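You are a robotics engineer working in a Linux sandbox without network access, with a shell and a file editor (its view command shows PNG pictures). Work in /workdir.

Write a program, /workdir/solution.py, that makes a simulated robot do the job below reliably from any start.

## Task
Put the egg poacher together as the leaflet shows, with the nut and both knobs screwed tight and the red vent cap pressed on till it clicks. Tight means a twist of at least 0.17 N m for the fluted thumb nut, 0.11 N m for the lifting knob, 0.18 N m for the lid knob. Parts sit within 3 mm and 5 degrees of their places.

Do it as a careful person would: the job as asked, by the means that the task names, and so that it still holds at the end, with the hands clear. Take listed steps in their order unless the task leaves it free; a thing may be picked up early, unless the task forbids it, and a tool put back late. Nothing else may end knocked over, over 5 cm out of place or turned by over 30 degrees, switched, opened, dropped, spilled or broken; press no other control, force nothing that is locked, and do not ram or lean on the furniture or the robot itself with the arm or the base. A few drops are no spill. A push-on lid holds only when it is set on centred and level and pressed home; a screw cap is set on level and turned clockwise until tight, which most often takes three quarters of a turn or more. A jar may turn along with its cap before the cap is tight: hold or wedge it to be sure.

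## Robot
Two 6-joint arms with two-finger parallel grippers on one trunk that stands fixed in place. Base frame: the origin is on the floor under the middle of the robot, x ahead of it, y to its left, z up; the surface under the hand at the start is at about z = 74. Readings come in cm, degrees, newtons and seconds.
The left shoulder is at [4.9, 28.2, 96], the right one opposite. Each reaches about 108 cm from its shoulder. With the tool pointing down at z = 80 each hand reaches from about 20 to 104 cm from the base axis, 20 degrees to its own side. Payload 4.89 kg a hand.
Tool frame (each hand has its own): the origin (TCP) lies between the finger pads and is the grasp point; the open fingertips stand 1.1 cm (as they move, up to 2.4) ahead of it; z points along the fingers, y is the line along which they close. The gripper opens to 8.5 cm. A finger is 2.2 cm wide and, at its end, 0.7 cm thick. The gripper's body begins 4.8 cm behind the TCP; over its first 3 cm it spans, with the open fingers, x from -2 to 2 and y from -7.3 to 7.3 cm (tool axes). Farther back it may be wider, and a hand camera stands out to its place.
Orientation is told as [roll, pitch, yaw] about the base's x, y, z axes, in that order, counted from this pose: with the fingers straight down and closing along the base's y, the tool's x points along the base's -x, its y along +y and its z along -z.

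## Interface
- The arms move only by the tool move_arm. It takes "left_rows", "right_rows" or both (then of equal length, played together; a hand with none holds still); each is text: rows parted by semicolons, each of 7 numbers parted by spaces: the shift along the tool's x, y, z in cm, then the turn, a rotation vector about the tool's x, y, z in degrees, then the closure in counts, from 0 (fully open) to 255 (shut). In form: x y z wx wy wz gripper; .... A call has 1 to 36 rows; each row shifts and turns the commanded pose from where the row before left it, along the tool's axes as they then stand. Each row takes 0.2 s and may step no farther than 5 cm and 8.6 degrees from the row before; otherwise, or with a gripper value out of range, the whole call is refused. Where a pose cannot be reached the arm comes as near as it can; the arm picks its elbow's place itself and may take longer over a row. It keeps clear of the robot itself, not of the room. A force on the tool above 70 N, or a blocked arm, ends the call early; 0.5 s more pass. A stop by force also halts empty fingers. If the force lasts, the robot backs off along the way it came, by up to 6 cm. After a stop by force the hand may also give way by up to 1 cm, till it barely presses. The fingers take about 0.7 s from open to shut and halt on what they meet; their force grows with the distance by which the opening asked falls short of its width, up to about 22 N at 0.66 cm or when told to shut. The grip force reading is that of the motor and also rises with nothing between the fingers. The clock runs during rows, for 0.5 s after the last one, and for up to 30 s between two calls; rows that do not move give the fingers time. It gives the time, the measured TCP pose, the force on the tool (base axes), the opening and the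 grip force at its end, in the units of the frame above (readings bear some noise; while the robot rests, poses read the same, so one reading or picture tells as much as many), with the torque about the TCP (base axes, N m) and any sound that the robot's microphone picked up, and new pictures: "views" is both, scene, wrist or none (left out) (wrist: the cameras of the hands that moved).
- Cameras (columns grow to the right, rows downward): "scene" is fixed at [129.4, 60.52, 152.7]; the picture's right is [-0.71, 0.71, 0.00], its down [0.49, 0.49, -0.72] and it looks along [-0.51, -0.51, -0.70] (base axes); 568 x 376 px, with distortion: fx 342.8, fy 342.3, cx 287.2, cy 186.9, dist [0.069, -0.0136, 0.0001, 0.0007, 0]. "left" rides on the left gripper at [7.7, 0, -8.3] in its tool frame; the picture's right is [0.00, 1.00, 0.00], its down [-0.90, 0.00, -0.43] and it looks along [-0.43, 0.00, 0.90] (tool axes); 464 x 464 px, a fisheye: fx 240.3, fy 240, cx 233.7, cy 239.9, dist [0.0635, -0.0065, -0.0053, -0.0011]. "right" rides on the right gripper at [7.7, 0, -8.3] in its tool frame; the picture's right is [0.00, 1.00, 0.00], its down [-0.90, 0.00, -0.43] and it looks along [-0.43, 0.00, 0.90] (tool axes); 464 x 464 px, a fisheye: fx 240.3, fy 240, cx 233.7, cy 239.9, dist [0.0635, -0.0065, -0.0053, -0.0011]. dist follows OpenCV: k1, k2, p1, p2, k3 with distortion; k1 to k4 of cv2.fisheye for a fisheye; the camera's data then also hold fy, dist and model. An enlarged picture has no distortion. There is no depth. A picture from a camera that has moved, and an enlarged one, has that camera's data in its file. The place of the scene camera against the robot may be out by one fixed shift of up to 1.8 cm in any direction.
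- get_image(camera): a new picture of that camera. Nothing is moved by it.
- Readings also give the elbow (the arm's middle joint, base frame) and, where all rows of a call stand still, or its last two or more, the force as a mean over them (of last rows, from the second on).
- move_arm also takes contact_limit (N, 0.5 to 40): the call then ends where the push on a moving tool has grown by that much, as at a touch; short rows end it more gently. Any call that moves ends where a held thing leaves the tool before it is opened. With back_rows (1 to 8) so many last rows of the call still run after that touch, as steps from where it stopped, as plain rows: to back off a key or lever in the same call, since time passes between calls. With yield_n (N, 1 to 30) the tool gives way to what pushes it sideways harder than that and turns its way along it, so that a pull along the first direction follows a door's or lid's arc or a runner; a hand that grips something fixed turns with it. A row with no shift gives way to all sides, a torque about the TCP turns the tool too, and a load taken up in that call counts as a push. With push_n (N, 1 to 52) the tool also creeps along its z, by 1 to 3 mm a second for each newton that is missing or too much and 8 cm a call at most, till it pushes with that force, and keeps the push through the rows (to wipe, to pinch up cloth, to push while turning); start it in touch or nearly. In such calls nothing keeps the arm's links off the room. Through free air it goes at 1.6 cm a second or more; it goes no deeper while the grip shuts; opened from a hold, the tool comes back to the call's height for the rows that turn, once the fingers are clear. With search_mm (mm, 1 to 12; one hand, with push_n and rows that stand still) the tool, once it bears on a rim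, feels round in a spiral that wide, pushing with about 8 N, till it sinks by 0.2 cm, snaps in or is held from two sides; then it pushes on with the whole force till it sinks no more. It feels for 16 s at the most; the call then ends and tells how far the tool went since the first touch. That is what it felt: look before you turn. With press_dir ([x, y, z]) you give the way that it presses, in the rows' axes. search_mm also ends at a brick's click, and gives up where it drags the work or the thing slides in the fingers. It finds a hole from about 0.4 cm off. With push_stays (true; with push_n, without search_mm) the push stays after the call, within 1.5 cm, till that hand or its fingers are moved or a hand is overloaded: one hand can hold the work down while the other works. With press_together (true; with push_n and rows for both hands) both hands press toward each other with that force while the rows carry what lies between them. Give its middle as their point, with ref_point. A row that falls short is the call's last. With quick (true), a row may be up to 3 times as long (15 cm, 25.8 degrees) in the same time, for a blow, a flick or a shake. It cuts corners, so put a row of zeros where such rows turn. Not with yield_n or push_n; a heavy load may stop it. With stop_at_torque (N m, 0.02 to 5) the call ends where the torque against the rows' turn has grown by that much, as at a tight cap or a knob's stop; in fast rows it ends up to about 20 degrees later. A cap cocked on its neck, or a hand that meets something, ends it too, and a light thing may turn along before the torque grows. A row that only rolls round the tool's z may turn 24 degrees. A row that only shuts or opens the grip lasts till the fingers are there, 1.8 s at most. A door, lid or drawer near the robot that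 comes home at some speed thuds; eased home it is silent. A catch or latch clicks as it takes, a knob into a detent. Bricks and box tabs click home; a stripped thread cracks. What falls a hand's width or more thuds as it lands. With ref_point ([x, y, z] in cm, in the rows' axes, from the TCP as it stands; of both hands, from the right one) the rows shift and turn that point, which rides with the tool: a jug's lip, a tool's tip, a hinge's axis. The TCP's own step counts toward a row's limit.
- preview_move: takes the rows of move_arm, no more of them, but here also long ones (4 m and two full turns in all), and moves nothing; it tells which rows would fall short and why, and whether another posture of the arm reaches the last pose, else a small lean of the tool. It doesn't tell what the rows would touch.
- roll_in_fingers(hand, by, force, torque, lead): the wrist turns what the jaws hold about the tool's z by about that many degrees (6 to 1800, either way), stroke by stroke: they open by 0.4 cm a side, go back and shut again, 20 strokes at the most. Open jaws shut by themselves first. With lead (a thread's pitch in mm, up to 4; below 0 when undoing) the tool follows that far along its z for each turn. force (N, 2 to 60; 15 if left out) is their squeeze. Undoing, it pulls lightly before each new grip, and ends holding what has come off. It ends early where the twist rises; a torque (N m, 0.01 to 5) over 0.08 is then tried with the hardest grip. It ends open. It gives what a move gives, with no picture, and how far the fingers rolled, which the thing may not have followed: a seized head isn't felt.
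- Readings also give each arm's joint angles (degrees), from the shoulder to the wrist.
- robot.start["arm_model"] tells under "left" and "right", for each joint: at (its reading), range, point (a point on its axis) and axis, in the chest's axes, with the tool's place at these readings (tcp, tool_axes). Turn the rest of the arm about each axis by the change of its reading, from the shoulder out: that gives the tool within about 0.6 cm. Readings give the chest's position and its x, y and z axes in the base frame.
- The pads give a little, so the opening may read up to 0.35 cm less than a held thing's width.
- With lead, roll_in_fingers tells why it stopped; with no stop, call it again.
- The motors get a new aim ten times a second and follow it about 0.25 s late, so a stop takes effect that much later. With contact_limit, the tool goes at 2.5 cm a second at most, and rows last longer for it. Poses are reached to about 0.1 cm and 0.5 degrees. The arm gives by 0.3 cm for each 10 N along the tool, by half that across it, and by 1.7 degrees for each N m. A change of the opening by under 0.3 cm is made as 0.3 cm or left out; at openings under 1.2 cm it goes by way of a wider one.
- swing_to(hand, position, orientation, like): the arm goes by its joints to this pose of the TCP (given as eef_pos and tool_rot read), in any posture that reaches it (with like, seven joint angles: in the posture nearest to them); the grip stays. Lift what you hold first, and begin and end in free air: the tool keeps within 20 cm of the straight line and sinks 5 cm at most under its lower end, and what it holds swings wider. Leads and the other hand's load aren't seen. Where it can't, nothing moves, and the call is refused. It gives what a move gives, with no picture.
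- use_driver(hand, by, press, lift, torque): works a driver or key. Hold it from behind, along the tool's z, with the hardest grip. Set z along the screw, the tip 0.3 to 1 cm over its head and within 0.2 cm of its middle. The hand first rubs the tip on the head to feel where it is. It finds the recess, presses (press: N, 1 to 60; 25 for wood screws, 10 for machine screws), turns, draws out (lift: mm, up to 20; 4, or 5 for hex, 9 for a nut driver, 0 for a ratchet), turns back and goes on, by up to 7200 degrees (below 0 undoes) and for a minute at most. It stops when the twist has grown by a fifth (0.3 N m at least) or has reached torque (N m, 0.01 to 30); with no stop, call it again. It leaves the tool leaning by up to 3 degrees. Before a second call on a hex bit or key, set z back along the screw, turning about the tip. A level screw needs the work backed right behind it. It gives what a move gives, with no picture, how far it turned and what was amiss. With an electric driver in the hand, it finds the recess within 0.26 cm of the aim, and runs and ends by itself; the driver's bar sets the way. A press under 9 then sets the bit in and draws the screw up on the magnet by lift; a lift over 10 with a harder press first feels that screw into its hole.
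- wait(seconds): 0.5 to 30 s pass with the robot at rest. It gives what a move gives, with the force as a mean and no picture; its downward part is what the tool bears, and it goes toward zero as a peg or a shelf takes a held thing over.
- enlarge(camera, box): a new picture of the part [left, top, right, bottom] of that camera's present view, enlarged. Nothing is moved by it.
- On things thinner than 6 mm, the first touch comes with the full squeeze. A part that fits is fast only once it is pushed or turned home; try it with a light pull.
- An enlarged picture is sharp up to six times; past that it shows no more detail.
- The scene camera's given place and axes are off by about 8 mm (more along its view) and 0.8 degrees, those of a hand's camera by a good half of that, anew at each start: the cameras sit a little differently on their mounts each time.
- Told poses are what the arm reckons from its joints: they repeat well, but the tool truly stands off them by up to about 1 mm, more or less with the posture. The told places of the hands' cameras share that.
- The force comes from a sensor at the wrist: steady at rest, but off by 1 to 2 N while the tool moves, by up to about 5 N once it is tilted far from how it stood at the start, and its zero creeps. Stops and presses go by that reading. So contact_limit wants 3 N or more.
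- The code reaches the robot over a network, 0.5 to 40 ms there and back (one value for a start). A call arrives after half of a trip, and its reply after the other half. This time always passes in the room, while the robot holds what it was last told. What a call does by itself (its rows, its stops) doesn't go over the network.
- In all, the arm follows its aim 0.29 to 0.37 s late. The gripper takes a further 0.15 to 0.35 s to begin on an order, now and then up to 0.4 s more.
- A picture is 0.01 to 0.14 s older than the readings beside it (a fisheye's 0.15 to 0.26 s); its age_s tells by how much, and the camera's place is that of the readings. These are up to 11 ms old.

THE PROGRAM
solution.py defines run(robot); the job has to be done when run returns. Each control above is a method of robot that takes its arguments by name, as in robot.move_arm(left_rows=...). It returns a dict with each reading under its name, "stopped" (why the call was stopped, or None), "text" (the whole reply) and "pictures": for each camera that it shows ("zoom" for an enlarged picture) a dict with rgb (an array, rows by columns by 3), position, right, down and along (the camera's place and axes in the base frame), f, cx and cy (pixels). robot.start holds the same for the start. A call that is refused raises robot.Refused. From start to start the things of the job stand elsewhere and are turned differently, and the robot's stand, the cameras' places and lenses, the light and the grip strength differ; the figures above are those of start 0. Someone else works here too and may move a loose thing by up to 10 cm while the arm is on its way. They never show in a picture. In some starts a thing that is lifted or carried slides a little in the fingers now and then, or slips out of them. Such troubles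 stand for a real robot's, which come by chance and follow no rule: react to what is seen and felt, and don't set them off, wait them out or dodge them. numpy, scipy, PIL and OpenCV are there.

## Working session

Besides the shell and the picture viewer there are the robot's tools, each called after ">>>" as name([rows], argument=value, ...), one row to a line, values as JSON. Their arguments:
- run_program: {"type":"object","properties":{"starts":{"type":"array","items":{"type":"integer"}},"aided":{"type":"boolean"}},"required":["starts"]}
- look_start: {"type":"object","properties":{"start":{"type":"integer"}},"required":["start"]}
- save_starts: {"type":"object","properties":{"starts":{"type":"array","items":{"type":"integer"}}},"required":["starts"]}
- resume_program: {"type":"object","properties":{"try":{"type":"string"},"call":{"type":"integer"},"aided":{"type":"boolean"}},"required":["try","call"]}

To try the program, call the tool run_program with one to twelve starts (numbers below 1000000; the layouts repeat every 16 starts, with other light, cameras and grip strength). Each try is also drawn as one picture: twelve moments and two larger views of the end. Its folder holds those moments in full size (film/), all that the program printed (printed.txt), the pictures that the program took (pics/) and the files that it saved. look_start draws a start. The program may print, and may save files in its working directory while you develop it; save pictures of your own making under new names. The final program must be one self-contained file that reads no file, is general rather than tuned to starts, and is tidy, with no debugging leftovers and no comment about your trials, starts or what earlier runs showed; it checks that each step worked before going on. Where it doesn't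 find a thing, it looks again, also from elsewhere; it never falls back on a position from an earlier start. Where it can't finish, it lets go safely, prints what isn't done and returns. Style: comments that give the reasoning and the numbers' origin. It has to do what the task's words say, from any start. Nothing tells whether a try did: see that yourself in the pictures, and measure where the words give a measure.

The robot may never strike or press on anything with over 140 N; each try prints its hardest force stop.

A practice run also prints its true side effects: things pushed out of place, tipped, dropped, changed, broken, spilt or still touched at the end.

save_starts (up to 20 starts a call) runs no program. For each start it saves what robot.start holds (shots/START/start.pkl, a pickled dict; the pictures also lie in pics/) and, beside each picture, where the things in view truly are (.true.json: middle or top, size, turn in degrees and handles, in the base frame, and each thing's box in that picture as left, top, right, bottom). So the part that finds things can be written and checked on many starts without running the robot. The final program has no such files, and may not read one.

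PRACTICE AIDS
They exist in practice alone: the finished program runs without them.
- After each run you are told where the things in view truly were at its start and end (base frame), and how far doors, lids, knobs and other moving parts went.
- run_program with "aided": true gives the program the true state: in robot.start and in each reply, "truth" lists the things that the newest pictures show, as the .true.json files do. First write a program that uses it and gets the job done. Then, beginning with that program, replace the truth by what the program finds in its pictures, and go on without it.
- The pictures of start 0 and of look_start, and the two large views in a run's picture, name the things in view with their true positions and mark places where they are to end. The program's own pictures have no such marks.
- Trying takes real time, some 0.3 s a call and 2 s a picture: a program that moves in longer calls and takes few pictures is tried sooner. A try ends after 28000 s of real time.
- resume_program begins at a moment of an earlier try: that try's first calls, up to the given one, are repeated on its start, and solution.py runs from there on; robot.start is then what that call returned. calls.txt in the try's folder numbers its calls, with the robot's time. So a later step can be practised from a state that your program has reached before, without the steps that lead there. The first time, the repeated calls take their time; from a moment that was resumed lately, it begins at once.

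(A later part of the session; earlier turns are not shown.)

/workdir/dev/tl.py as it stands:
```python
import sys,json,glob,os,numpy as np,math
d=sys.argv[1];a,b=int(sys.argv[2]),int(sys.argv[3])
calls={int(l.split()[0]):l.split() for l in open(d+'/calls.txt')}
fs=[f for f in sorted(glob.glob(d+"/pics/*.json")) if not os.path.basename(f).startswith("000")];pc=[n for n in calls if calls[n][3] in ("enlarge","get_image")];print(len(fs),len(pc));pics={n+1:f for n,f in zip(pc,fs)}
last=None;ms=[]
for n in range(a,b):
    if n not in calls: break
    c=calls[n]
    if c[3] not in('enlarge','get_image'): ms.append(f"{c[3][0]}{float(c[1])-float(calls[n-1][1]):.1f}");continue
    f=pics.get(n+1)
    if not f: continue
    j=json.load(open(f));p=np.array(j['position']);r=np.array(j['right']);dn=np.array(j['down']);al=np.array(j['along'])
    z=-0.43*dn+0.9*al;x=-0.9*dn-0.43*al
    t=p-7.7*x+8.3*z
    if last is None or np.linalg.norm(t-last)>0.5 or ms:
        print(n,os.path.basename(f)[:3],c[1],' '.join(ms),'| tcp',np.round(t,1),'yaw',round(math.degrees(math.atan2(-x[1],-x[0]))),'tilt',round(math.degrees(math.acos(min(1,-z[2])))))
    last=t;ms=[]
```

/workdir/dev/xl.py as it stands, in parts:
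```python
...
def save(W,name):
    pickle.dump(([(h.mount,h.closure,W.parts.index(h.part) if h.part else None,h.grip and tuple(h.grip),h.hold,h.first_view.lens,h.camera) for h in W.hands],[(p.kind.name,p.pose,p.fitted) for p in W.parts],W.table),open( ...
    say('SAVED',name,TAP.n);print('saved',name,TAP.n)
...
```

>>> run_program(starts=[199,200,202,203,204,205,206,207,208,217])

```text
start 199: the program ran to its end; ended at 1671 s after 891 calls; force stops 0; side effects: none; picture: runs/082_start199/film.png
truly, at the start (base frame, cm): poacher pan middle [84.0, 12.8, 77.5], turned 90.0 degrees; pan handle middle [76.4, 35.7, 74.8], turned -166.0 degrees; three-armed trivet middle [62.5, 53.5, 76.9], turned -92.0 degrees; cup plate middle [64.0, -23.4, 74.9], turned -42.0 degrees; poaching cup middle [71.2, 24.4, 76.4], turned 152.0 degrees; poaching cup middle [99.7, 17.1, 76.4], turned 155.0 degrees; poaching cup middle [84.0, 48.7, 76.4], turned 113.0 degrees; poaching cup middle [109.4, 29.8, 76.4], turned 145.0 degrees; poacher lid middle [94.3, -17.3, 77.4], turned -165.0 degrees; finger guard middle [69.1, 4.0, 74.6], turned 15.0 degrees; fluted thumb nut middle [84.0, 58.8, 75.2], turned 10.0 degrees; lifting knob middle [107.4, 47.9, 75.2], turned 41.0 degrees; lid knob middle [94.9, -34.4, 75.5], turned 152.0 degrees; vent cap middle [81.1, 27.9, 74.8], turned -109.0 degrees; leaflet middle [54.1, 14.0, 87.3], turned 90.0 degrees
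truly, at the end (base frame, cm): poacher pan middle [83.9, 12.8, 77.5], turned 90.0 degrees; pan handle middle [83.9, 28.8, 79.4], turned 90.0 degrees; three-armed trivet middle [84.8, 8.3, 77.4], turned -150.0 degrees; cup plate middle [83.8, 10.0, 78.6], turned 0.0 degrees; poaching cup middle [80.2, 13.7, 77.8], turned 135.0 degrees; poaching cup middle [80.2, 6.4, 77.8], turned -135.0 degrees; poaching cup middle [87.5, 13.8, 77.8], turned 45.0 degrees; poaching cup middle [87.6, 6.3, 77.8], turned -45.0 degrees; poacher lid middle [83.9, 9.9, 83.7], turned 91.0 degrees; finger guard middle [83.8, 9.9, 85.8], turned 30.0 degrees; fluted thumb nut middle [83.9, 23.6, 81.4], turned -26.0 degrees; lifting knob middle [83.8, 10.0, 80.8], turned 4.0 degrees; lid knob middle [83.9, 9.9, 87.9], turned 166.0 degrees; vent cap middle [89.8, 10.0, 84.2], turned 147.0 degrees
Trying again, since the handle was not gripped.
The egg poacher is put together.

start 200: the program ran to its end; ended at 1151 s after 581 calls; force stops 0; side effects: none; picture: runs/082_start200/film.png
truly, at the start (base frame, cm): poacher pan middle [56.3, 18.0, 77.5], turned 87.0 degrees; pan handle middle [62.9, 57.8, 74.8], turned -4.0 degrees; three-armed trivet middle [39.4, 55.8, 76.9], turned -156.0 degrees; cup plate middle [40.4, -17.1, 74.9], turned -113.0 degrees; poaching cup middle [65.3, 36.8, 76.4], turned 77.0 degrees; poaching cup middle [63.9, 48.0, 76.4], turned 130.0 degrees; poaching cup middle [87.5, 22.9, 76.4], turned 175.0 degrees; poaching cup middle [72.3, 68.9, 76.4], turned 103.0 degrees; poacher lid middle [73.2, -8.7, 77.4], turned -165.0 degrees; finger guard middle [49.4, -1.1, 74.6], turned 88.0 degrees; fluted thumb nut middle [77.4, 41.0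, 75.2], turned -164.0 degrees; lifting knob middle [49.4, 36.3, 75.2], turned -72.0 degrees; lid knob middle [61.5, -25.2, 75.5], turned 74.0 degrees; vent cap middle [74.6, 12.3, 74.8], turned 149.0 degrees; leaflet middle [30.9, 20.8, 87.3], turned 90.0 degrees
truly, at the end (base frame, cm): poacher pan middle [56.3, 18.0, 77.5], turned 86.0 degrees; pan handle middle [57.4, 34.0, 79.4], turned 85.0 degrees; three-armed trivet middle [54.0, 15.3, 77.4], turned 85.0 degrees; cup plate middle [56.0, 15.2, 78.6], turned -94.0 degrees; poaching cup middle [59.4, 11.2, 77.8], turned -50.0 degrees; poaching cup middle [52.0, 11.8, 77.8], turned -139.0 degrees; poaching cup middle [52.6, 19.1, 77.8], turned 130.0 degrees; poaching cup middle [59.9, 18.4, 77.8], turned 41.0 degrees; poacher lid middle [56.2, 15.2, 83.7], turned 85.0 degrees; finger guard middle [56.3, 15.2, 85.8], turned 100.0 degrees; fluted thumb nut middle [57.0, 28.8, 81.4], turned -163.0 degrees; lifting knob middle [56.0, 15.1, 80.8], turned -54.0 degrees; lid knob middle [56.2, 15.2, 87.9], turned 107.0 degrees; vent cap middle [62.2, 14.7, 84.2], turned 160.0 degrees
The egg poacher is put together.

start 202: the program ran to its end; ended at 1708 s after 819 calls; force stops 0; side effects: none; picture: runs/082_start202/film.png
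truly, at the start (base frame, cm): poacher pan middle [75.4, 2.2, 77.5], turned 86.0 degrees; pan handle middle [82.3, 28.0, 74.8], turned 88.0 degrees; three-armed trivet middle [55.5, 49.5, 76.9], turned 25.0 degrees; cup plate middle [57.8, -33.0, 74.9], turned 88.0 degrees; poaching cup middle [61.5, 11.4, 76.4], turned 165.0 degrees; poaching cup middle [101.4, 21.4, 76.4], turned 67.0 degrees; poaching cup middle [47.0, 33.3, 76.4], turned -28.0 degrees; poaching cup middle [62.8, 31.5, 76.4], turned 92.0 degrees; poacher lid middle [88.4, -25.2, 77.4], turned 167.0 degrees; finger guard middle [95.6, 0.1, 74.6], turned -89.0 degrees; fluted thumb nut middle [74.3, 32.6, 75.2], turned 108.0 degrees; lifting knob middle [91.5, 18.6, 75.2], turned 132.0 degrees; lid knob middle [70.8, -34.2, 75.5], turned 93.0 degrees; vent cap middle [74.8, 23.3, 74.8], turned -15.0 degrees; leaflet middle [44.1, 4.0, 87.3], turned 90.0 degrees
truly, at the end (base frame, cm): poacher pan middle [75.4, 2.2, 77.5], turned 86.0 degrees; pan handle middle [76.6, 18.2, 79.4], turned 86.0 degrees; cup plate middle [75.2, -0.6, 78.6], turned 86.0 degrees; poaching cup middle [71.9, 3.2, 77.8], turned 128.0 degrees; poaching cup middle [71.2, -4.0, 77.8], turned -139.0 degrees; poaching cup middle [78.6, -4.6, 77.8], turned -51.0 degrees; poaching cup middle [79.1, 2.8, 77.8], turned 41.0 degrees; poacher lid middle [75.3, -0.6, 83.7], turned 86.0 degrees; finger guard middle [75.3, -0.6, 85.8], turned 80.0 degrees; fluted thumb nut middle [76.2, 13.0, 81.4], turned 135.0 degrees; lifting knob middle [75.2, -0.6, 80.8], turned 179.0 degrees; lid knob middle [75.3, -0.6, 87.9], turned 113.0 degrees; vent cap middle [81.3, -1.0, 84.2], turned -48.0 degrees
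Trying again, since the lifting knob has slid in the fingers.
Trying again, since the cup has slipped out of the fingers.
Trying again, since the cup has slipped out of the fingers.
The egg poacher is put together.

start 203: the program ran to its end; ended at 1323 s after 649 calls; force stops 0; side effects: none; picture: runs/082_start203/film.png
truly, at the start (base frame, cm): poacher pan middle [78.6, -6.8, 77.5], turned -5.0 degrees; pan handle middle [79.4, 20.8, 74.8], turned 9.0 degrees; three-armed trivet middle [47.8, 28.3, 76.9], turned 89.0 degrees; cup plate middle [47.7, -39.6, 74.9], turned -14.0 degrees; poaching cup middle [58.1, 2.0, 76.4], turned 171.0 degrees; poaching cup middle [60.1, 13.3, 76.4], turned -179.0 degrees; poaching cup middle [87.1, 12.4, 76.4], turned 173.0 degrees; poaching cup middle [62.3, 41.9, 76.4], turned -96.0 degrees; poacher lid middle [79.5, -34.4, 77.4], turned -18.0 degrees; finger guard middle [60.7, -23.3, 74.6], turned 72.0 degrees; fluted thumb nut middle [71.5, 8.4, 75.2], turned -37.0 degrees; lifting knob middle [66.3, 32.6, 75.2], turned -143.0 degrees; lid knob middle [73.6, -52.8, 75.5], turned -146.0 degrees; vent cap middle [60.1, -15.4, 74.8], turned -73.0 degrees; leaflet middle [40.6, -5.3, 87.3], turned 91.0 degrees
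truly, at the end (base frame, cm): poacher pan middle [78.5, -6.8, 77.5], turned -4.0 degrees; pan handle middle [94.5, -7.9, 79.4], turned -4.0 degrees; three-armed trivet middle [74.0, -7.5, 77.4], turned 116.0 degrees; cup plate middle [75.7, -6.6, 78.6], turned -4.0 degrees; poaching cup middle [79.3, -10.5, 77.8], turned -47.0 degrees; poaching cup middle [71.9, -10.0, 77.8], turned -139.0 degrees; poaching cup middle [72.2, -2.5, 77.8], turned 132.0 degrees; poaching cup middle [79.6, -3.2, 77.8], turned 42.0 degrees; poacher lid middle [75.8, -6.5, 83.7], turned -2.0 degrees; finger guard middle [75.9, -6.5, 85.8], turned 96.0 degrees; fluted thumb nut middle [89.3, -7.6, 81.4], turned -106.0 degrees; lifting knob middle [75.7, -6.7, 80.8], turned -123.0 degrees; lid knob middle [75.8, -6.5, 87.9], turned -108.0 degrees; vent cap middle [75.5, -12.5, 84.2], turned -120.0 degrees
Trying again, since the cup has slid in the fingers.
The egg poacher is put together.

start 204: the program ran to its end; ended at 1249 s after 612 calls; force stops 0; side effects: none; picture: runs/082_start204/film.png
truly, at the start (base frame, cm): poacher pan middle [74.0, -2.2, 77.5], turned 90.0 degrees; pan handle middle [89.4, 17.2, 74.8], turned -167.0 degrees; three-armed trivet middle [53.1, 47.3, 76.9], turned -12.0 degrees; cup plate middle [55.9, -47.6, 74.9], turned 61.0 degrees; poaching cup middle [60.7, 9.5, 76.4], turned 150.0 degrees; poaching cup middle [51.9, 29.4, 76.4], turned 105.0 degrees; poaching cup middle [69.3, 33.3, 76.4], turned 171.0 degrees; poaching cup middle [79.0, 47.5, 76.4], turned 42.0 degrees; poacher lid middle [92.3, -28.6, 77.4], turned -173.0 degrees; finger guard middle [70.0, -24.5, 74.6], turned 109.0 degrees; fluted thumb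 nut middle [71.3, 15.6, 75.2], turned 142.0 degrees; lifting knob middle [89.2, 26.3, 75.2], turned -25.0 degrees; lid knob middle [83.7, -46.2, 75.5], turned -49.0 degrees; vent cap middle [94.8, -9.3, 74.8], turned 104.0 degrees; leaflet middle [44.1, -1.0, 87.3], turned 90.0 degrees
truly, at the end (base frame, cm): poacher pan middle [74.0, -2.0, 77.5], turned 90.0 degrees; pan handle middle [74.1, 14.0, 79.4], turned 90.0 degrees; three-armed trivet middle [74.9, -3.1, 77.4], turned -30.0 degrees; cup plate middle [74.0, -4.8, 78.6], turned 90.0 degrees; poaching cup middle [70.3, -1.1, 77.8], turned 135.0 degrees; poaching cup middle [77.6, -1.1, 77.8], turned 44.0 degrees; poaching cup middle [70.3, -8.4, 77.8], turned -135.0 degrees; poaching cup middle [77.7, -8.4, 77.8], turned -46.0 degrees; poacher lid middle [74.0, -4.8, 83.7], turned 90.0 degrees; finger guard middle [74.0, -4.8, 85.8], turned 127.0 degrees; fluted thumb nut middle [74.0, 8.7, 81.4], turned -84.0 degrees; lifting knob middle [73.9, -4.8, 80.8], turned 2.0 degrees; lid knob middle [74.0, -4.8, 87.9], turned -10.0 degrees; vent cap middle [80.0, -4.8, 84.2], turned 103.0 degrees
The egg poacher is put together.

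start 205: the program ran to its end; ended at 1342 s after 665 calls; force stops 0; side effects: none; picture: runs/082_start205/film.png
truly, at the start (base frame, cm): poacher pan middle [65.0, -1.3, 77.5], turned 86.0 degrees; pan handle middle [95.8, 19.2, 74.8], turned 3.0 degrees; three-armed trivet middle [54.9, 39.8, 76.9], turned 90.0 degrees; cup plate middle [44.0, -38.7, 74.9], turned 83.0 degrees; poaching cup middle [81.9, 7.3, 76.4], turned -112.0 degrees; poaching cup middle [63.3, 20.7, 76.4], turned -8.0 degrees; poaching cup middle [75.3, 20.1, 76.4], turned -150.0 degrees; poaching cup middle [64.0, 53.6, 76.4], turned 15.0 degrees; poacher lid middle [72.5, -29.5, 77.4], turned -30.0 degrees; finger guard middle [58.9, -23.7, 74.6], turned 72.0 degrees; fluted thumb nut middle [81.0, 34.5, 75.2], turned -113.0 degrees; lifting knob middle [73.9, 31.8, 75.2], turned -169.0 degrees; lid knob middle [70.4, -51.1, 75.5], turned -177.0 degrees; vent cap middle [53.9, 16.3, 74.8], turned 44.0 degrees; leaflet middle [40.6, -1.3, 87.3], turned 92.0 degrees
truly, at the end (base frame, cm): poacher pan middle [64.9, -1.3, 77.5], turned 87.0 degrees; pan handle middle [65.7, 14.7, 79.4], turned 86.0 degrees; three-armed trivet middle [62.7, -4.1, 77.4], turned 88.0 degrees; cup plate middle [64.7, -4.2, 78.6], turned 87.0 degrees; poaching cup middle [60.9, -7.7, 77.8], turned -138.0 degrees; poaching cup middle [68.2, -8.0, 77.8], turned -48.0 degrees; poaching cup middle [61.3, -0.4, 77.8], turned 134.0 degrees; poaching cup middle [68.6, -0.7, 77.8], turned 43.0 degrees; poacher lid middle [64.8, -4.1, 83.7], turned 86.0 degrees; finger guard middle [64.8, -4.2, 85.8], turned 93.0 degrees; fluted thumb nut middle [65.4, 9.5, 81.4], turned -128.0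 degrees; lifting knob middle [64.7, -4.2, 80.8], turned -119.0 degrees; lid knob middle [64.8, -4.1, 87.9], turned -123.0 degrees; vent cap middle [70.8, -4.6, 84.2], turned -5.0 degrees
Trying again, since the handle has slid in the fingers.
The egg poacher is put together.

start 206: the program ran to its end; ended at 1222 s after 626 calls; force stops 0; side effects: none; picture: runs/082_start206/film.png
truly, at the start (base frame, cm): poacher pan middle [67.2, -4.6, 77.5], turned 91.0 degrees; pan handle middle [85.8, 1.5, 74.8], turned -77.0 degrees; three-armed trivet middle [37.7, 32.1, 76.9], turned 4.0 degrees; cup plate middle [43.9, -44.5, 74.9], turned -146.0 degrees; poaching cup middle [52.0, 6.1, 76.4], turned 169.0 degrees; poaching cup middle [52.3, 32.9, 76.4], turned -105.0 degrees; poaching cup middle [73.3, 17.3, 76.4], turned -88.0 degrees; poaching cup middle [81.1, 45.8, 76.4], turned -70.0 degrees; poacher lid middle [76.6, -38.7, 77.4], turned -168.0 degrees; finger guard middle [50.0, -6.5, 74.6], turned -161.0 degrees; fluted thumb nut middle [60.0, 40.8, 75.2], turned 67.0 degrees; lifting knob middle [61.1, 23.5, 75.2], turned 26.0 degrees; lid knob middle [65.3, -57.6, 75.5], turned -107.0 degrees; vent cap middle [56.0, 16.0, 74.8], turned -112.0 degrees; leaflet middle [34.3, -3.3, 87.3], turned 90.0 degrees
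truly, at the end (base frame, cm): poacher pan middle [67.2, -4.6, 77.5], turned 91.0 degrees; pan handle middle [66.9, 11.5, 79.4], turned 91.0 degrees; three-armed trivet middle [68.2, -5.7, 77.4], turned -29.0 degrees; cup plate middle [67.2, -7.4, 78.6], turned -89.0 degrees; poaching cup middle [63.5, -3.8, 77.8], turned 136.0 degrees; poaching cup middle [63.6, -11.2, 77.8], turned -134.0 degrees; poaching cup middle [71.0, -11.1, 77.8], turned -44.0 degrees; poaching cup middle [70.8, -3.7, 77.8], turned 46.0 degrees; poacher lid middle [67.3, -7.5, 83.7], turned 91.0 degrees; finger guard middle [67.2, -7.5, 85.8], turned -161.0 degrees; fluted thumb nut middle [66.9, 6.2, 81.4], turned 35.0 degrees; lifting knob middle [67.2, -7.4, 80.8], turned 47.0 degrees; lid knob middle [67.3, -7.5, 87.9], turned -66.0 degrees; vent cap middle [73.3, -7.3, 84.2], turned -155.0 degrees; churn paddle middle [50.0, 79.0, 75.5], turned 115.0 degrees
Trying again, since the cup is not where it was.
The egg poacher is put together.

start 207: the program ran to its end; ended at 1416 s after 543 calls; force stops 0; side effects: none; picture: runs/082_start207/film.png
truly, at the start (base frame, cm): poacher pan middle [79.0, -2.2, 77.5], turned 90.0 degrees; pan handle middle [97.0, -4.9, 74.8], turned -102.0 degrees; three-armed trivet middle [53.1, 40.7, 76.9], turned -118.0 degrees; cup plate middle [53.3, -35.4, 74.9], turned 2.0 degrees; poaching cup middle [66.9, 7.6, 76.4], turned 164.0 degrees; poaching cup middle [101.5, 14.1, 76.4], turned 81.0 degrees; poaching cup middle [78.8, 29.5, 76.4], turned 118.0 degrees; poaching cup middle [97.5, 26.0, 76.4], turned 115.0 degrees; poacher lid middle [92.7, -29.8, 77.4], turned -170.0 degrees; finger guard middle [71.8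, -27.0, 74.6], turned 128.0 degrees; fluted thumb nut middle [99.5, 42.8, 75.2], turned 20.0 degrees; lifting knob middle [72.6, 37.5, 75.2], turned -145.0 degrees; lid knob middle [69.9, -42.3, 75.5], turned -144.0 degrees; vent cap middle [82.8, 21.8, 74.8], turned -8.0 degrees; leaflet middle [50.7, -1.4, 87.3], turned 90.0 degrees
truly, at the end (base frame, cm): poacher pan middle [79.0, -2.2, 77.5], turned 90.0 degrees; pan handle middle [79.0, 13.9, 79.2], turned 90.0 degrees; three-armed trivet middle [53.1, 40.7, 76.9], turned -118.0 degrees; cup plate middle [53.3, -35.4, 74.9], turned 2.0 degrees; poaching cup middle [66.9, 7.6, 76.4], turned 164.0 degrees; poaching cup middle [101.5, 14.1, 76.4], turned 81.0 degrees; poaching cup middle [78.8, 29.5, 76.4], turned 118.0 degrees; poaching cup middle [97.5, 26.0, 76.4], turned 115.0 degrees; poacher lid middle [92.7, -29.8, 77.4], turned -170.0 degrees; finger guard middle [71.8, -27.0, 74.6], turned 128.0 degrees; fluted thumb nut middle [99.5, 42.8, 75.2], turned 20.0 degrees; lifting knob middle [72.6, 37.5, 75.2], turned -145.0 degrees; lid knob middle [69.9, -42.3, 75.5], turned -144.0 degrees; vent cap middle [82.8, 21.8, 74.8], turned -8.0 degrees
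Trying again, since the handle has slid in the fingers.
Trying again, since the handle has slid in the fingers.
Trying again, since the handle has slid in the fingers.
Trying again, since the handle has slid in the fingers.
Trying again, since the handle has slid in the fingers.
Trying again, since the handle has slid in the fingers.
Trying again, since the handle has slid in the fingers.
Trying again, since the handle has slid in the fingers.
Trying again, since the handle has slid in the fingers.
Trying again, since the handle has slid in the fingers.
Trying again, since the handle has slid in the fingers.
Trying again, since the handle has slid in the fingers.
Trying again, since the handle has slid in the fingers.
Stopped, since the handle could not be fitted. Not done: handle, nut, trivet, plate, lifting knob, cup, cup, cup, cup, lid, finger guard, lid knob, vent cap

start 208: the program ran to its end; ended at 1596 s after 776 calls; force stops 0; side effects: none; picture: runs/082_start208/film.png
truly, at the start (base frame, cm): poacher pan middle [79.6, 0.1, 77.5], turned 95.0 degrees; pan handle middle [99.6, 29.5, 74.8], turned 104.0 degrees; three-armed trivet middle [54.4, 38.8, 76.9], turned -8.0 degrees; cup plate middle [54.9, -39.3, 74.9], turned -82.0 degrees; poaching cup middle [63.6, -4.1, 76.4], turned -2.0 degrees; poaching cup middle [82.0, 24.0, 76.4], turned -59.0 degrees; poaching cup middle [75.6, 37.6, 76.4], turned 1.0 degrees; poaching cup middle [91.2, 49.1, 76.4], turned -158.0 degrees; poacher lid middle [97.4, -27.1, 77.4], turned -101.0 degrees; finger guard middle [68.6, -19.4, 74.6], turned -118.0 degrees; fluted thumb nut middle [73.6, 17.3, 75.2], turned 156.0 degrees; lifting knob middle [100.4, 10.6, 75.2], turned -27.0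 degrees; lid knob middle [81.4, -26.5, 75.5], turned -168.0 degrees; vent cap middle [71.9, 24.3, 74.8], turned 58.0 degrees; leaflet middle [49.1, -1.0, 87.3], turned 90.0 degrees
truly, at the end (base frame, cm): poacher pan middle [79.6, 0.2, 77.5], turned 95.0 degrees; pan handle middle [78.4, 16.2, 79.4], turned 94.0 degrees; cup plate middle [79.7, -2.6, 78.6], turned -86.0 degrees; poaching cup middle [83.8, -6.0, 77.8], turned -41.0 degrees; poaching cup middle [76.4, -6.5, 77.8], turned -131.0 degrees; poaching cup middle [83.1, 1.4, 77.8], turned 50.0 degrees; poaching cup middle [75.9, 0.9, 77.8], turned 139.0 degrees; poacher lid middle [79.9, -2.7, 83.7], turned 94.0 degrees; finger guard middle [79.8, -2.6, 85.8], turned -114.0 degrees; fluted thumb nut middle [78.8, 11.0, 81.4], turned 144.0 degrees; lifting knob middle [79.8, -2.5, 80.8], turned 9.0 degrees; lid knob middle [79.9, -2.7, 87.9], turned -155.0 degrees; vent cap middle [85.9, -2.2, 84.2], turned 74.0 degrees
Trying again, since the trivet has slid in the fingers.
Trying again, since the lid has slid in the fingers.
Trying again, since the vent cap was not gripped.
The egg poacher is put together.

start 217: the program ran to its end; ended at 1879 s after 881 calls; force stops 0; side effects: none; picture: runs/082_start217/film.png
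truly, at the start (base frame, cm): poacher pan middle [84.0, 12.8, 77.5], turned 90.0 degrees; pan handle middle [102.1, 22.1, 74.8], turned 60.0 degrees; three-armed trivet middle [58.1, 54.6, 76.9], turned -28.0 degrees; cup plate middle [57.0, -20.8, 74.9], turned -90.0 degrees; poaching cup middle [70.3, 26.2, 76.4], turned 165.0 degrees; poaching cup middle [85.4, 31.1, 76.4], turned -93.0 degrees; poaching cup middle [98.2, 43.9, 76.4], turned 61.0 degrees; poaching cup middle [76.1, 63.3, 76.4], turned 126.0 degrees; poacher lid middle [86.8, -15.7, 77.4], turned -25.0 degrees; finger guard middle [68.8, 3.6, 74.6], turned -117.0 degrees; fluted thumb nut middle [80.3, 41.1, 75.2], turned -125.0 degrees; lifting knob middle [97.7, 55.9, 75.2], turned 124.0 degrees; lid knob middle [77.7, -36.7, 75.5], turned -59.0 degrees; vent cap middle [101.1, 7.0, 74.8], turned -66.0 degrees; leaflet middle [54.1, 14.0, 87.3], turned 90.0 degrees
truly, at the end (base frame, cm): poacher pan middle [84.0, 12.8, 77.5], turned 90.0 degrees; pan handle middle [84.0, 28.9, 79.4], turned 89.0 degrees; cup plate middle [83.9, 10.1, 78.6], turned -90.0 degrees; poaching cup middle [80.2, 13.8, 77.8], turned 134.0 degrees; poaching cup middle [80.2, 6.4, 77.8], turned -136.0 degrees; poaching cup middle [87.5, 6.4, 77.8], turned -45.0 degrees; poaching cup middle [87.5, 13.7, 77.8], turned 45.0 degrees; poacher lid middle [83.9, 9.9, 83.7], turned 90.0 degrees; finger guard middle [84.0, 9.9, 85.8], turned -120.0 degrees; fluted thumb nut middle [84.0, 23.6, 81.4], turned -113.0 degrees; lifting knob middle [83.9, 10.1, 80.8], turned 121.0 degrees; lid knob middle [83.9, 9.9, 87.9], turned -33.0 degrees; vent cap middle [89.9, 9.9, 84.2], turned -67.0 degrees
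Trying again, since the vent cap is not where it was.
Trying again, since the handle is not where it was.
Trying again, since the lid has slid in the fingers.
The egg poacher is put together.
```

```bash
cd /workdir; ls -la solution.py solution_final_082.py; cmp solution.py solution_final_082.py && echo same; wc -l solution.py; ls runs | tail -15; tail -25 runs/082_start207/printed.txt
```

```text
-rw-r--r-- 1 agent agent 150297 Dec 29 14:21 solution.py
-rw-r--r-- 1 agent agent 150297 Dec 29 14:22 solution_final_082.py
same
2835 solution.py
081_start195
081_start196
081_start197
081_start198
081_start201
082_start199
082_start200
082_start202
082_start203
082_start204
082_start205
082_start206
082_start207
082_start208
082_start217
Trying again, since the handle has slid in the fingers.
Trying again, since the handle has slid in the fingers.
Trying again, since the handle has slid in the fingers.
Trying again, since the handle has slid in the fingers.
Trying again, since the handle has slid in the fingers.
Trying again, since the handle has slid in the fingers.
Trying again, since the handle has slid in the fingers.
Trying again, since the handle has slid in the fingers.
Trying again, since the handle has slid in the fingers.
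Trying again, since the handle has slid in the fingers.
Trying again, since the handle has slid in the fingers.
Trying again, since the handle has slid in the fingers.
Trying again, since the handle has slid in the fingers.
Stopped, since the handle could not be fitted. Not done: handle, nut, trivet, plate, lifting knob, cup, cup, cup, cup, lid, finger guard, lid knob, vent cap
```

View /workdir/runs/082_start207/film.png

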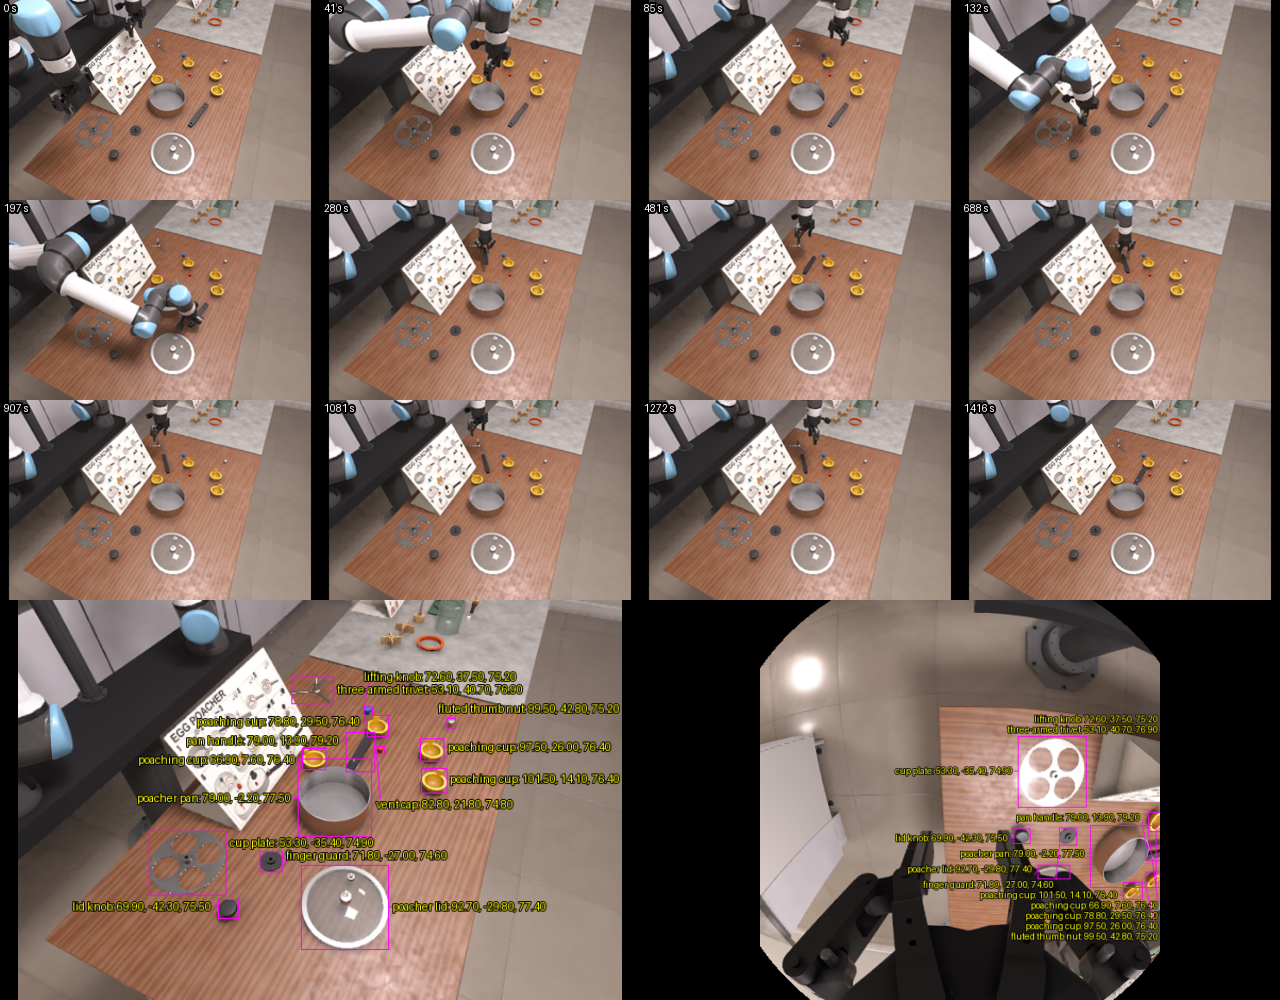

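```bash
cd /workdir; ls runs/082_start207 | head -20; grep -n "slid in the fingers" solution.py; timeout 20 python3 dev/tl.py runs/082_start207 95 190 | cut -c1-190 | head -110
```

```text
calls.txt
film
film.png
pics
printed.txt
solution.py
2476:                raise Trouble(f"the {kind.name} has slid in the fingers")
239 239
95 113 135.4  | tcp [89.4 -8.1 91.1] yaw 22 tilt 13
97 116 139.2 m3.8 | tcp [65.3  5.9 89.2] yaw 39 tilt 4
100 120 152.0 m6.6 m6.2 | tcp [96.8 15.5 88.3] yaw -16 tilt 13
102 122 155.7 m3.7 | tcp [81.4 22.4 85.3] yaw -15 tilt 4
104 124 158.5 m2.8 | tcp [92.6 26.8 88.3] yaw -10 tilt 13
106 127 162.1 m3.6 | tcp [76.6 29.9 89.1] yaw -10 tilt 4
108 129 165.3 m3.2 | tcp [71.1 37.5 86.2] yaw -4 tilt 4
110 131 168.8 m3.5 | tcp [95.7 42.7 85.5] yaw 0 tilt 13
112 134 173.8 m5.0 | tcp [46.9 43.2 93.8] yaw 2 tilt 4
115 138 192.8 m12.9 m6.1 | tcp [ 94.6 -12.1  81.5] yaw 78 tilt 24
119 143 199.3 m1.5 m2.5 m2.5 | tcp [ 95.7 -10.4  77. ] yaw 79 tilt 24
122 147 208.2 m2.3 m6.6 | tcp [68.9 17.2 81.7] yaw 108 tilt 24
128 154 220.7 m2.3 m1.2 m4.2 m2.5 m2.3 | tcp [68.9 17.1 81.6] yaw 108 tilt 23
131 158 232.7 m7.2 m4.8 | tcp [66.7 27.3 81.7] yaw -71 tilt 4
135 162 238.8 m1.5 m2.5 m2.1 | tcp [66.7 27.2 76.6] yaw -72 tilt 4
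138 166 249.0 m2.2 m8.0 | tcp [74.  11.1 85.7] yaw 90 tilt 4
147 175 260.5 m2.4 m1.5 m1.1 m2.4 m1.7 m2.1 | tcp [74.1 11.2 85.6] yaw 90 tilt 4
156 185 271.8 m2.3 m1.6 m1.1 m2.4 m1.7 m2.1 | tcp [74.1 11.2 85.6] yaw 90 tilt 4
158 188 280.0 m8.2 | tcp [62.7 27.9 82.3] yaw -60 tilt 7
166 197 296.6 m2.2 m1.1 m1.1 m4.7 m2.1 m2.3 m3.1 | tcp [58.6 26.5 95.3] yaw -16 tilt 4
171 202 307.1 m7.2 | tcp [61.1 25.1 92.6] yaw -22 tilt 4
173 204 312.2 m5.1 | tcp [66.  18.6 92.4] yaw 97 tilt 4
176 208 321.4 m8.0 m1.1 | tcp [69.3 26.2 92.5] yaw -142 tilt 4
178 211 343.1 m21.6 | tcp [62.7 27.  81.6] yaw -54 tilt 4
182 215 348.9 m1.4 m2.3 m2.1 | tcp [62.7 27.1 76.6] yaw -54 tilt 4
185 218 358.7 m2.3 m7.5 | tcp [74.3 11.2 85.6] yaw 90 tilt 4
187 221 366.7 m8.0 | tcp [62.9 27.3 82. ] yaw -60 tilt 5
```

```bash
cd /workdir; for d in runs/082_start*; do echo "== $d"; sort $d/printed.txt | uniq -c | cut -c1-220; done
```

```text
== runs/082_start199
      1 The egg poacher is put together.
      1 Trying again, since the handle was not gripped.
== runs/082_start200
      1 The egg poacher is put together.
== runs/082_start202
      1 The egg poacher is put together.
      2 Trying again, since the cup has slipped out of the fingers.
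      1 Trying again, since the lifting knob has slid in the fingers.
== runs/082_start203
      1 The egg poacher is put together.
      1 Trying again, since the cup has slid in the fingers.
== runs/082_start204
      1 The egg poacher is put together.
== runs/082_start205
      1 The egg poacher is put together.
      1 Trying again, since the handle has slid in the fingers.
== runs/082_start206
      1 The egg poacher is put together.
      1 Trying again, since the cup is not where it was.
== runs/082_start207
      1 Stopped, since the handle could not be fitted. Not done: handle, nut, trivet, plate, lifting knob, cup, cup, cup, cup, lid, finger guard, lid knob, vent cap
     13 Trying again, since the handle has slid in the fingers.
== runs/082_start208
      1 The egg poacher is put together.
      1 Trying again, since the lid has slid in the fingers.
      1 Trying again, since the trivet has slid in the fingers.
      1 Trying again, since the vent cap was not gripped.
== runs/082_start217
      1 The egg poacher is put together.
      1 Trying again, since the handle is not where it was.
      1 Trying again, since the lid has slid in the fingers.
      1 Trying again, since the vent cap is not where it was.
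```

```bash
cd /workdir; sed -n 2425,2490p solution.py; timeout 20 python3 dev/tl.py runs/082_start207 185 545 | cut -c1-150 | grep "yaw 90\|yaw 89\|yaw 91" | head -40; ls runs/082_start207/pics | grep -v json | sed -n 100,150p | tr '\n' ' '
```

```text
            self.doubt_pan()
            raise Trouble(f"the place of the {step.kind.name} is out of reach")

    def sweep_in(self):
        """While the handle is still loose, pushes into reach with it what lies too far off."""
        for part in self.parts:
            while (part.loose and part.kind not in (HANDLE, TRIVET) and part.swept < 3
                   and self.ease_alone(part, part.pose) > HARD_GRIP and (goal := self.sweeps(part))):
                part.swept += 1
                hand, start = self.fetch(HANDLE, goal)
                stroke = goal.entries[self.goal_costs(hand, hand.part, hand.grip, goal).argmin()] @ inv(start)
                self.touch_down(hand, start)
                # It glides just over the table, so as to catch even a flat part.
                hand.line(raised(hand.pose, 0.12 - GIVE[2] * hand.push), still=1)
                hand.line(stroke @ hand.aim, 0.4, contact_limit=2 * TOUCH)
                part.pose, part.lost = stroke @ part.pose, True
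                hand.line(shift(*-0.15 * stroke[:3, 3]) @ raised(hand.aim, 0.3), 0.5)
                hand.line(hand.aim @ shift(z=-BACK_OFF))
                self.park(hand, False)
                self.put_right()

    def look_pose(self, hand, kind, hover):
        """From where the hand sees the seat. The handle hides the pins below it and
        the lid the whole pan, so these two are held to one side."""
        if kind is HANDLE:
            poses = np.array([hover @ shift(y=y) for y in (5, -5)])
        elif kind is LID:
            axis = level(*self.the(PAN).pose[:3, 3])
            aside = shift(*(-10 * hover[:3, 0] * [1, 1, 0] + 8 * UP)) @ hover
            poses = np.array([axis @ turn(z=a) @ inv(axis) @ aside for a in sorted(range(-180, 180, 30), key=abs)])
        else:
            return hover
        costs = self.pose_costs(hand, poses, hand.opening, [hand.part], self.load_of(hand))
        return poses[np.argmin(costs + 0.15 * np.arange(len(poses)))]

    def find_stud(self, hand, seat, radius, height):
        """A stud must be met within 0.15 cm, so the seat is corrected by a close-up of the stud alone."""
        shape = Shape([stud(radius, 0, height)], floor=-1)
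        views = [hand.close_up(apply(seat, shape.corners))]
        for span in (0.45, 1.0):     # the wider the search, the more other edges may pass for the stud
            found, share = fit(shape, views, search(shape, views, [seat], span, 0.03), np.eye(6, 2) * 0.1, (3, 2.5))
            if share > 0.5:
                return found
        return seat

    def insert(self, hand, step, seat):
        """Lines the held part up with its seat by sight, and lowers it in; what catches is tried again."""
        part, kind, base = hand.part, step.kind, self.the(step.on)
        for _ in range(6):
            self.travel(hand, self.look_pose(hand, kind, raised(base.pose @ seat @ hand.hold, step.rise)))
            if self.see_hold(hand) > MOST_SLIDE:
                raise Trouble(f"the {kind.name} has slid in the fingers")
            before = base.pose
            focus = (base.pose @ seat)[:3, 3] + min(step.entry, 2.4) * UP
            self.measure(hand, base, 1.0, 0, None if step.thread or step.on is PAN else focus)
            if kind is LID:      # the bit of rim in view only shows that the pan is still there
                base.move(before)
            goal = self.find_stud(hand, base.pose @ seat, *STUDS[kind]) if kind in STUDS else base.pose @ seat
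            goal = shift(*part.allowance) @ goal
            if kind in (HANDLE, LID):
                self.travel(hand, raised(goal @ hand.hold, step.rise))
            left = self.lower(hand, goal, step.entry + 0.4)
            if step.rests[0] < left < step.rests[1]:
                part.join(base, seat if kind is CUP else step.seats[0])
                if not step.thread or self.start_thread(hand, step.thread):
                    return
185 218 358.7  | tcp [74.3 11.2 85.6] yaw 90 tilt 4
213 249 445.8 m2.2 m7.8 | tcp [74.2 11.2 85.6] yaw 90 tilt 4
242 281 533.0 m2.2 m8.0 m1.7 | tcp [74.2 11.1 85.6] yaw 90 tilt 4
270 312 617.8 m2.2 m7.7 | tcp [74.2 11.1 85.6] yaw 90 tilt 4
299 343 703.2 m2.2 m7.3 | tcp [74.2 11.2 85.7] yaw 90 tilt 4
327 373 787.1 m2.2 m7.8 | tcp [74.2 11.2 85.7] yaw 90 tilt 4
355 403 872.0 m2.2 m7.6 | tcp [74.2 11.2 85.6] yaw 90 tilt 4
384 434 958.0 m2.2 m7.6 | tcp [74.2 11.2 85.7] yaw 90 tilt 4
412 463 1042.8 m2.2 m7.8 | tcp [74.2 11.1 85.7] yaw 90 tilt 4
421 472 1053.8 m2.3 m1.5 m1.1 m2.2 m1.7 m2.1 | tcp [74.2 11.2 85.7] yaw 91 tilt 4
449 502 1139.9 m2.2 m7.5 | tcp [74.2 11.1 85.7] yaw 90 tilt 4
477 531 1223.5 m2.2 m7.8 | tcp [74.2 11.1 85.6] yaw 90 tilt 4
506 561 1309.5 m2.2 m7.6 | tcp [74.2 11.2 85.6] yaw 90 tilt 4
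534 590 1393.8 m2.2 m7.6 | tcp [74.1 11.1 85.7] yaw 89 tilt 4
208_zoom.png 211_zoom.png 215_zoom.png 218_zoom.png 221_zoom.png 228_left.png 229_zoom.png 230_zoom.png 231_zoom.png 234_zoom.png 236_zoom.png 239_zoom.png 242_zoom.png 246_zoom.png 249_zoom.png 253_zoom.png 260_left.png 261_zoom.png 262_zoom.png 265_zoom.png 267_zoom.png 270_zoom.png 273_zoom.png 277_zoom.png 281_zoom.png 283_zoom.png 291_left.png 292_zoom.png 293_zoom.png 294_zoom.png 296_zoom.png 299_zoom.png 302_zoom.png 304_zoom.png 309_zoom.png 312_zoom.png 314_zoom.png 322_left.png 323_zoom.png 324_zoom.png 325_zoom.png 326_zoom.png 328_zoom.png 330_zoom.png 333_zoom.png 336_zoom.png 340_zoom.png 343_zoom.png 345_zoom.png 353_left.png 354_zoom.png 
```

```bash
cd /workdir; grep -n "def see_hold" solution.py; sed -n "$(grep -n 'def see_hold' solution.py | cut -d: -f1),+42p" solution.py; grep -n "MOST_SLIDE" solution.py; python3 - <<'E'
from PIL import Image
ns=[215,218,246,249,277,281]
ims=[Image.open(f'runs/082_start207/pics/{n}_zoom.png').convert('RGB').resize((420,420)) for n in ns]
W=Image.new('RGB',(1260,840))
for i,im in enumerate(ims): W.paste(im,((i//2)*420,(i%2)*420))
W.save('/tmp/m207.png')
E
```

```text
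2183:    def see_hold(self, hand):
    def see_hold(self, hand):
        """Sees how the held part lies now; gives by how much it has slid since it was taken (cm).
        The same fit was made then, so the fit's own error cancels."""
        self.check_hold(hand)
        shape, (hold, bias, first_share) = hand.part.kind.shape, hand.taken
        expected, views = hand.pose @ inv(hold), self.views_of(hand, hand.part, 1.0)
        pose, share = fit(shape, views, expected, in_fingers(hold))
        if share < 0.85 * first_share:
            grain = max(0.1, shape.radius / 45)
            steps = math.degrees(1.3 * grain / shape.radius) * np.arange(-9, 10)
            turned = [hand.pose @ turn(y=swing, z=spin) @ inv(hold)
                      for swing in steps[abs(steps) < 15] for spin in steps[abs(steps) < 5]]
            found = ranked(shape, views, turned, 1.0, grain, 80, hand.pose[:3, [0, 2]].T)[0]
            searched = fit(shape, views, found, in_fingers(hold))
            pose, share = searched if searched[1] > share + 0.05 else (pose, share)
        if share < 0.55 * first_share:
            return np.inf
        hand.hold = bias @ inv(pose) @ hand.pose
        return np.linalg.norm(apply(hand.held_pose, shape.corners) - apply(expected, shape.corners), axis=1).max()

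    def lower(self, hand, goal, height):
        """Lowers the held part from height above goal till it touches; gives the height that is left."""
        above, hand.tare = raised(goal @ hand.hold, height), None
        if not hand.line(above, 0.5, contact_limit=TOUCH + 2)["stopped"]:
            hand.settle(above)
            self.check_hold(hand)
            hand.tare = hand.force
            depth = height + BEYOND
            hand.line(raised(hand.aim, -depth), max(0.1, depth / (ROWS_A_CALL - 1)), contact_limit=TOUCH)
        self.check_hold(hand)
        return hand.held_pose[2, 3] - goal[2, 3]

    def let_go(self, hand, back):
        """Opens without pressing, and draws the hand away to the pose back."""
        hand.part.pose = hand.held_pose
        if hand.push > 3:
            hand.line(raised(hand.aim, -GIVE[2] * (1 - hand.push)))
        hand.move_fingers(hand.grip.opening)
        hand.part = hand.tare = None
        hand.line(back, 0.8, still=1)

    def touch_down(self, hand, pose):
        """Brings the held part down on the table at pose, by touch. Gives whether it lies as planned."""
2342:MOST_SLIDE = 0.45        # cm; a part that has slid farther is set down and taken anew
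2475:            if self.see_hold(hand) > MOST_SLIDE:
```

View /tmp/m207.png

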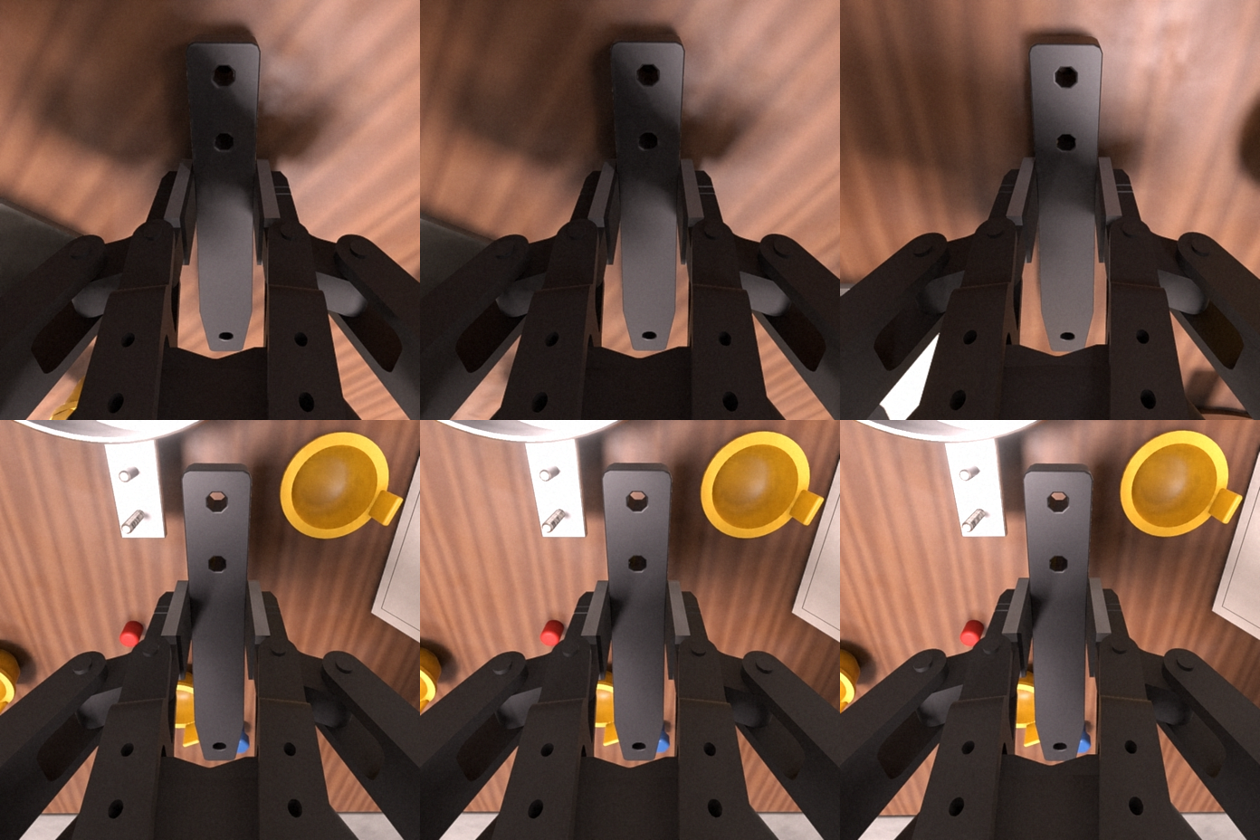

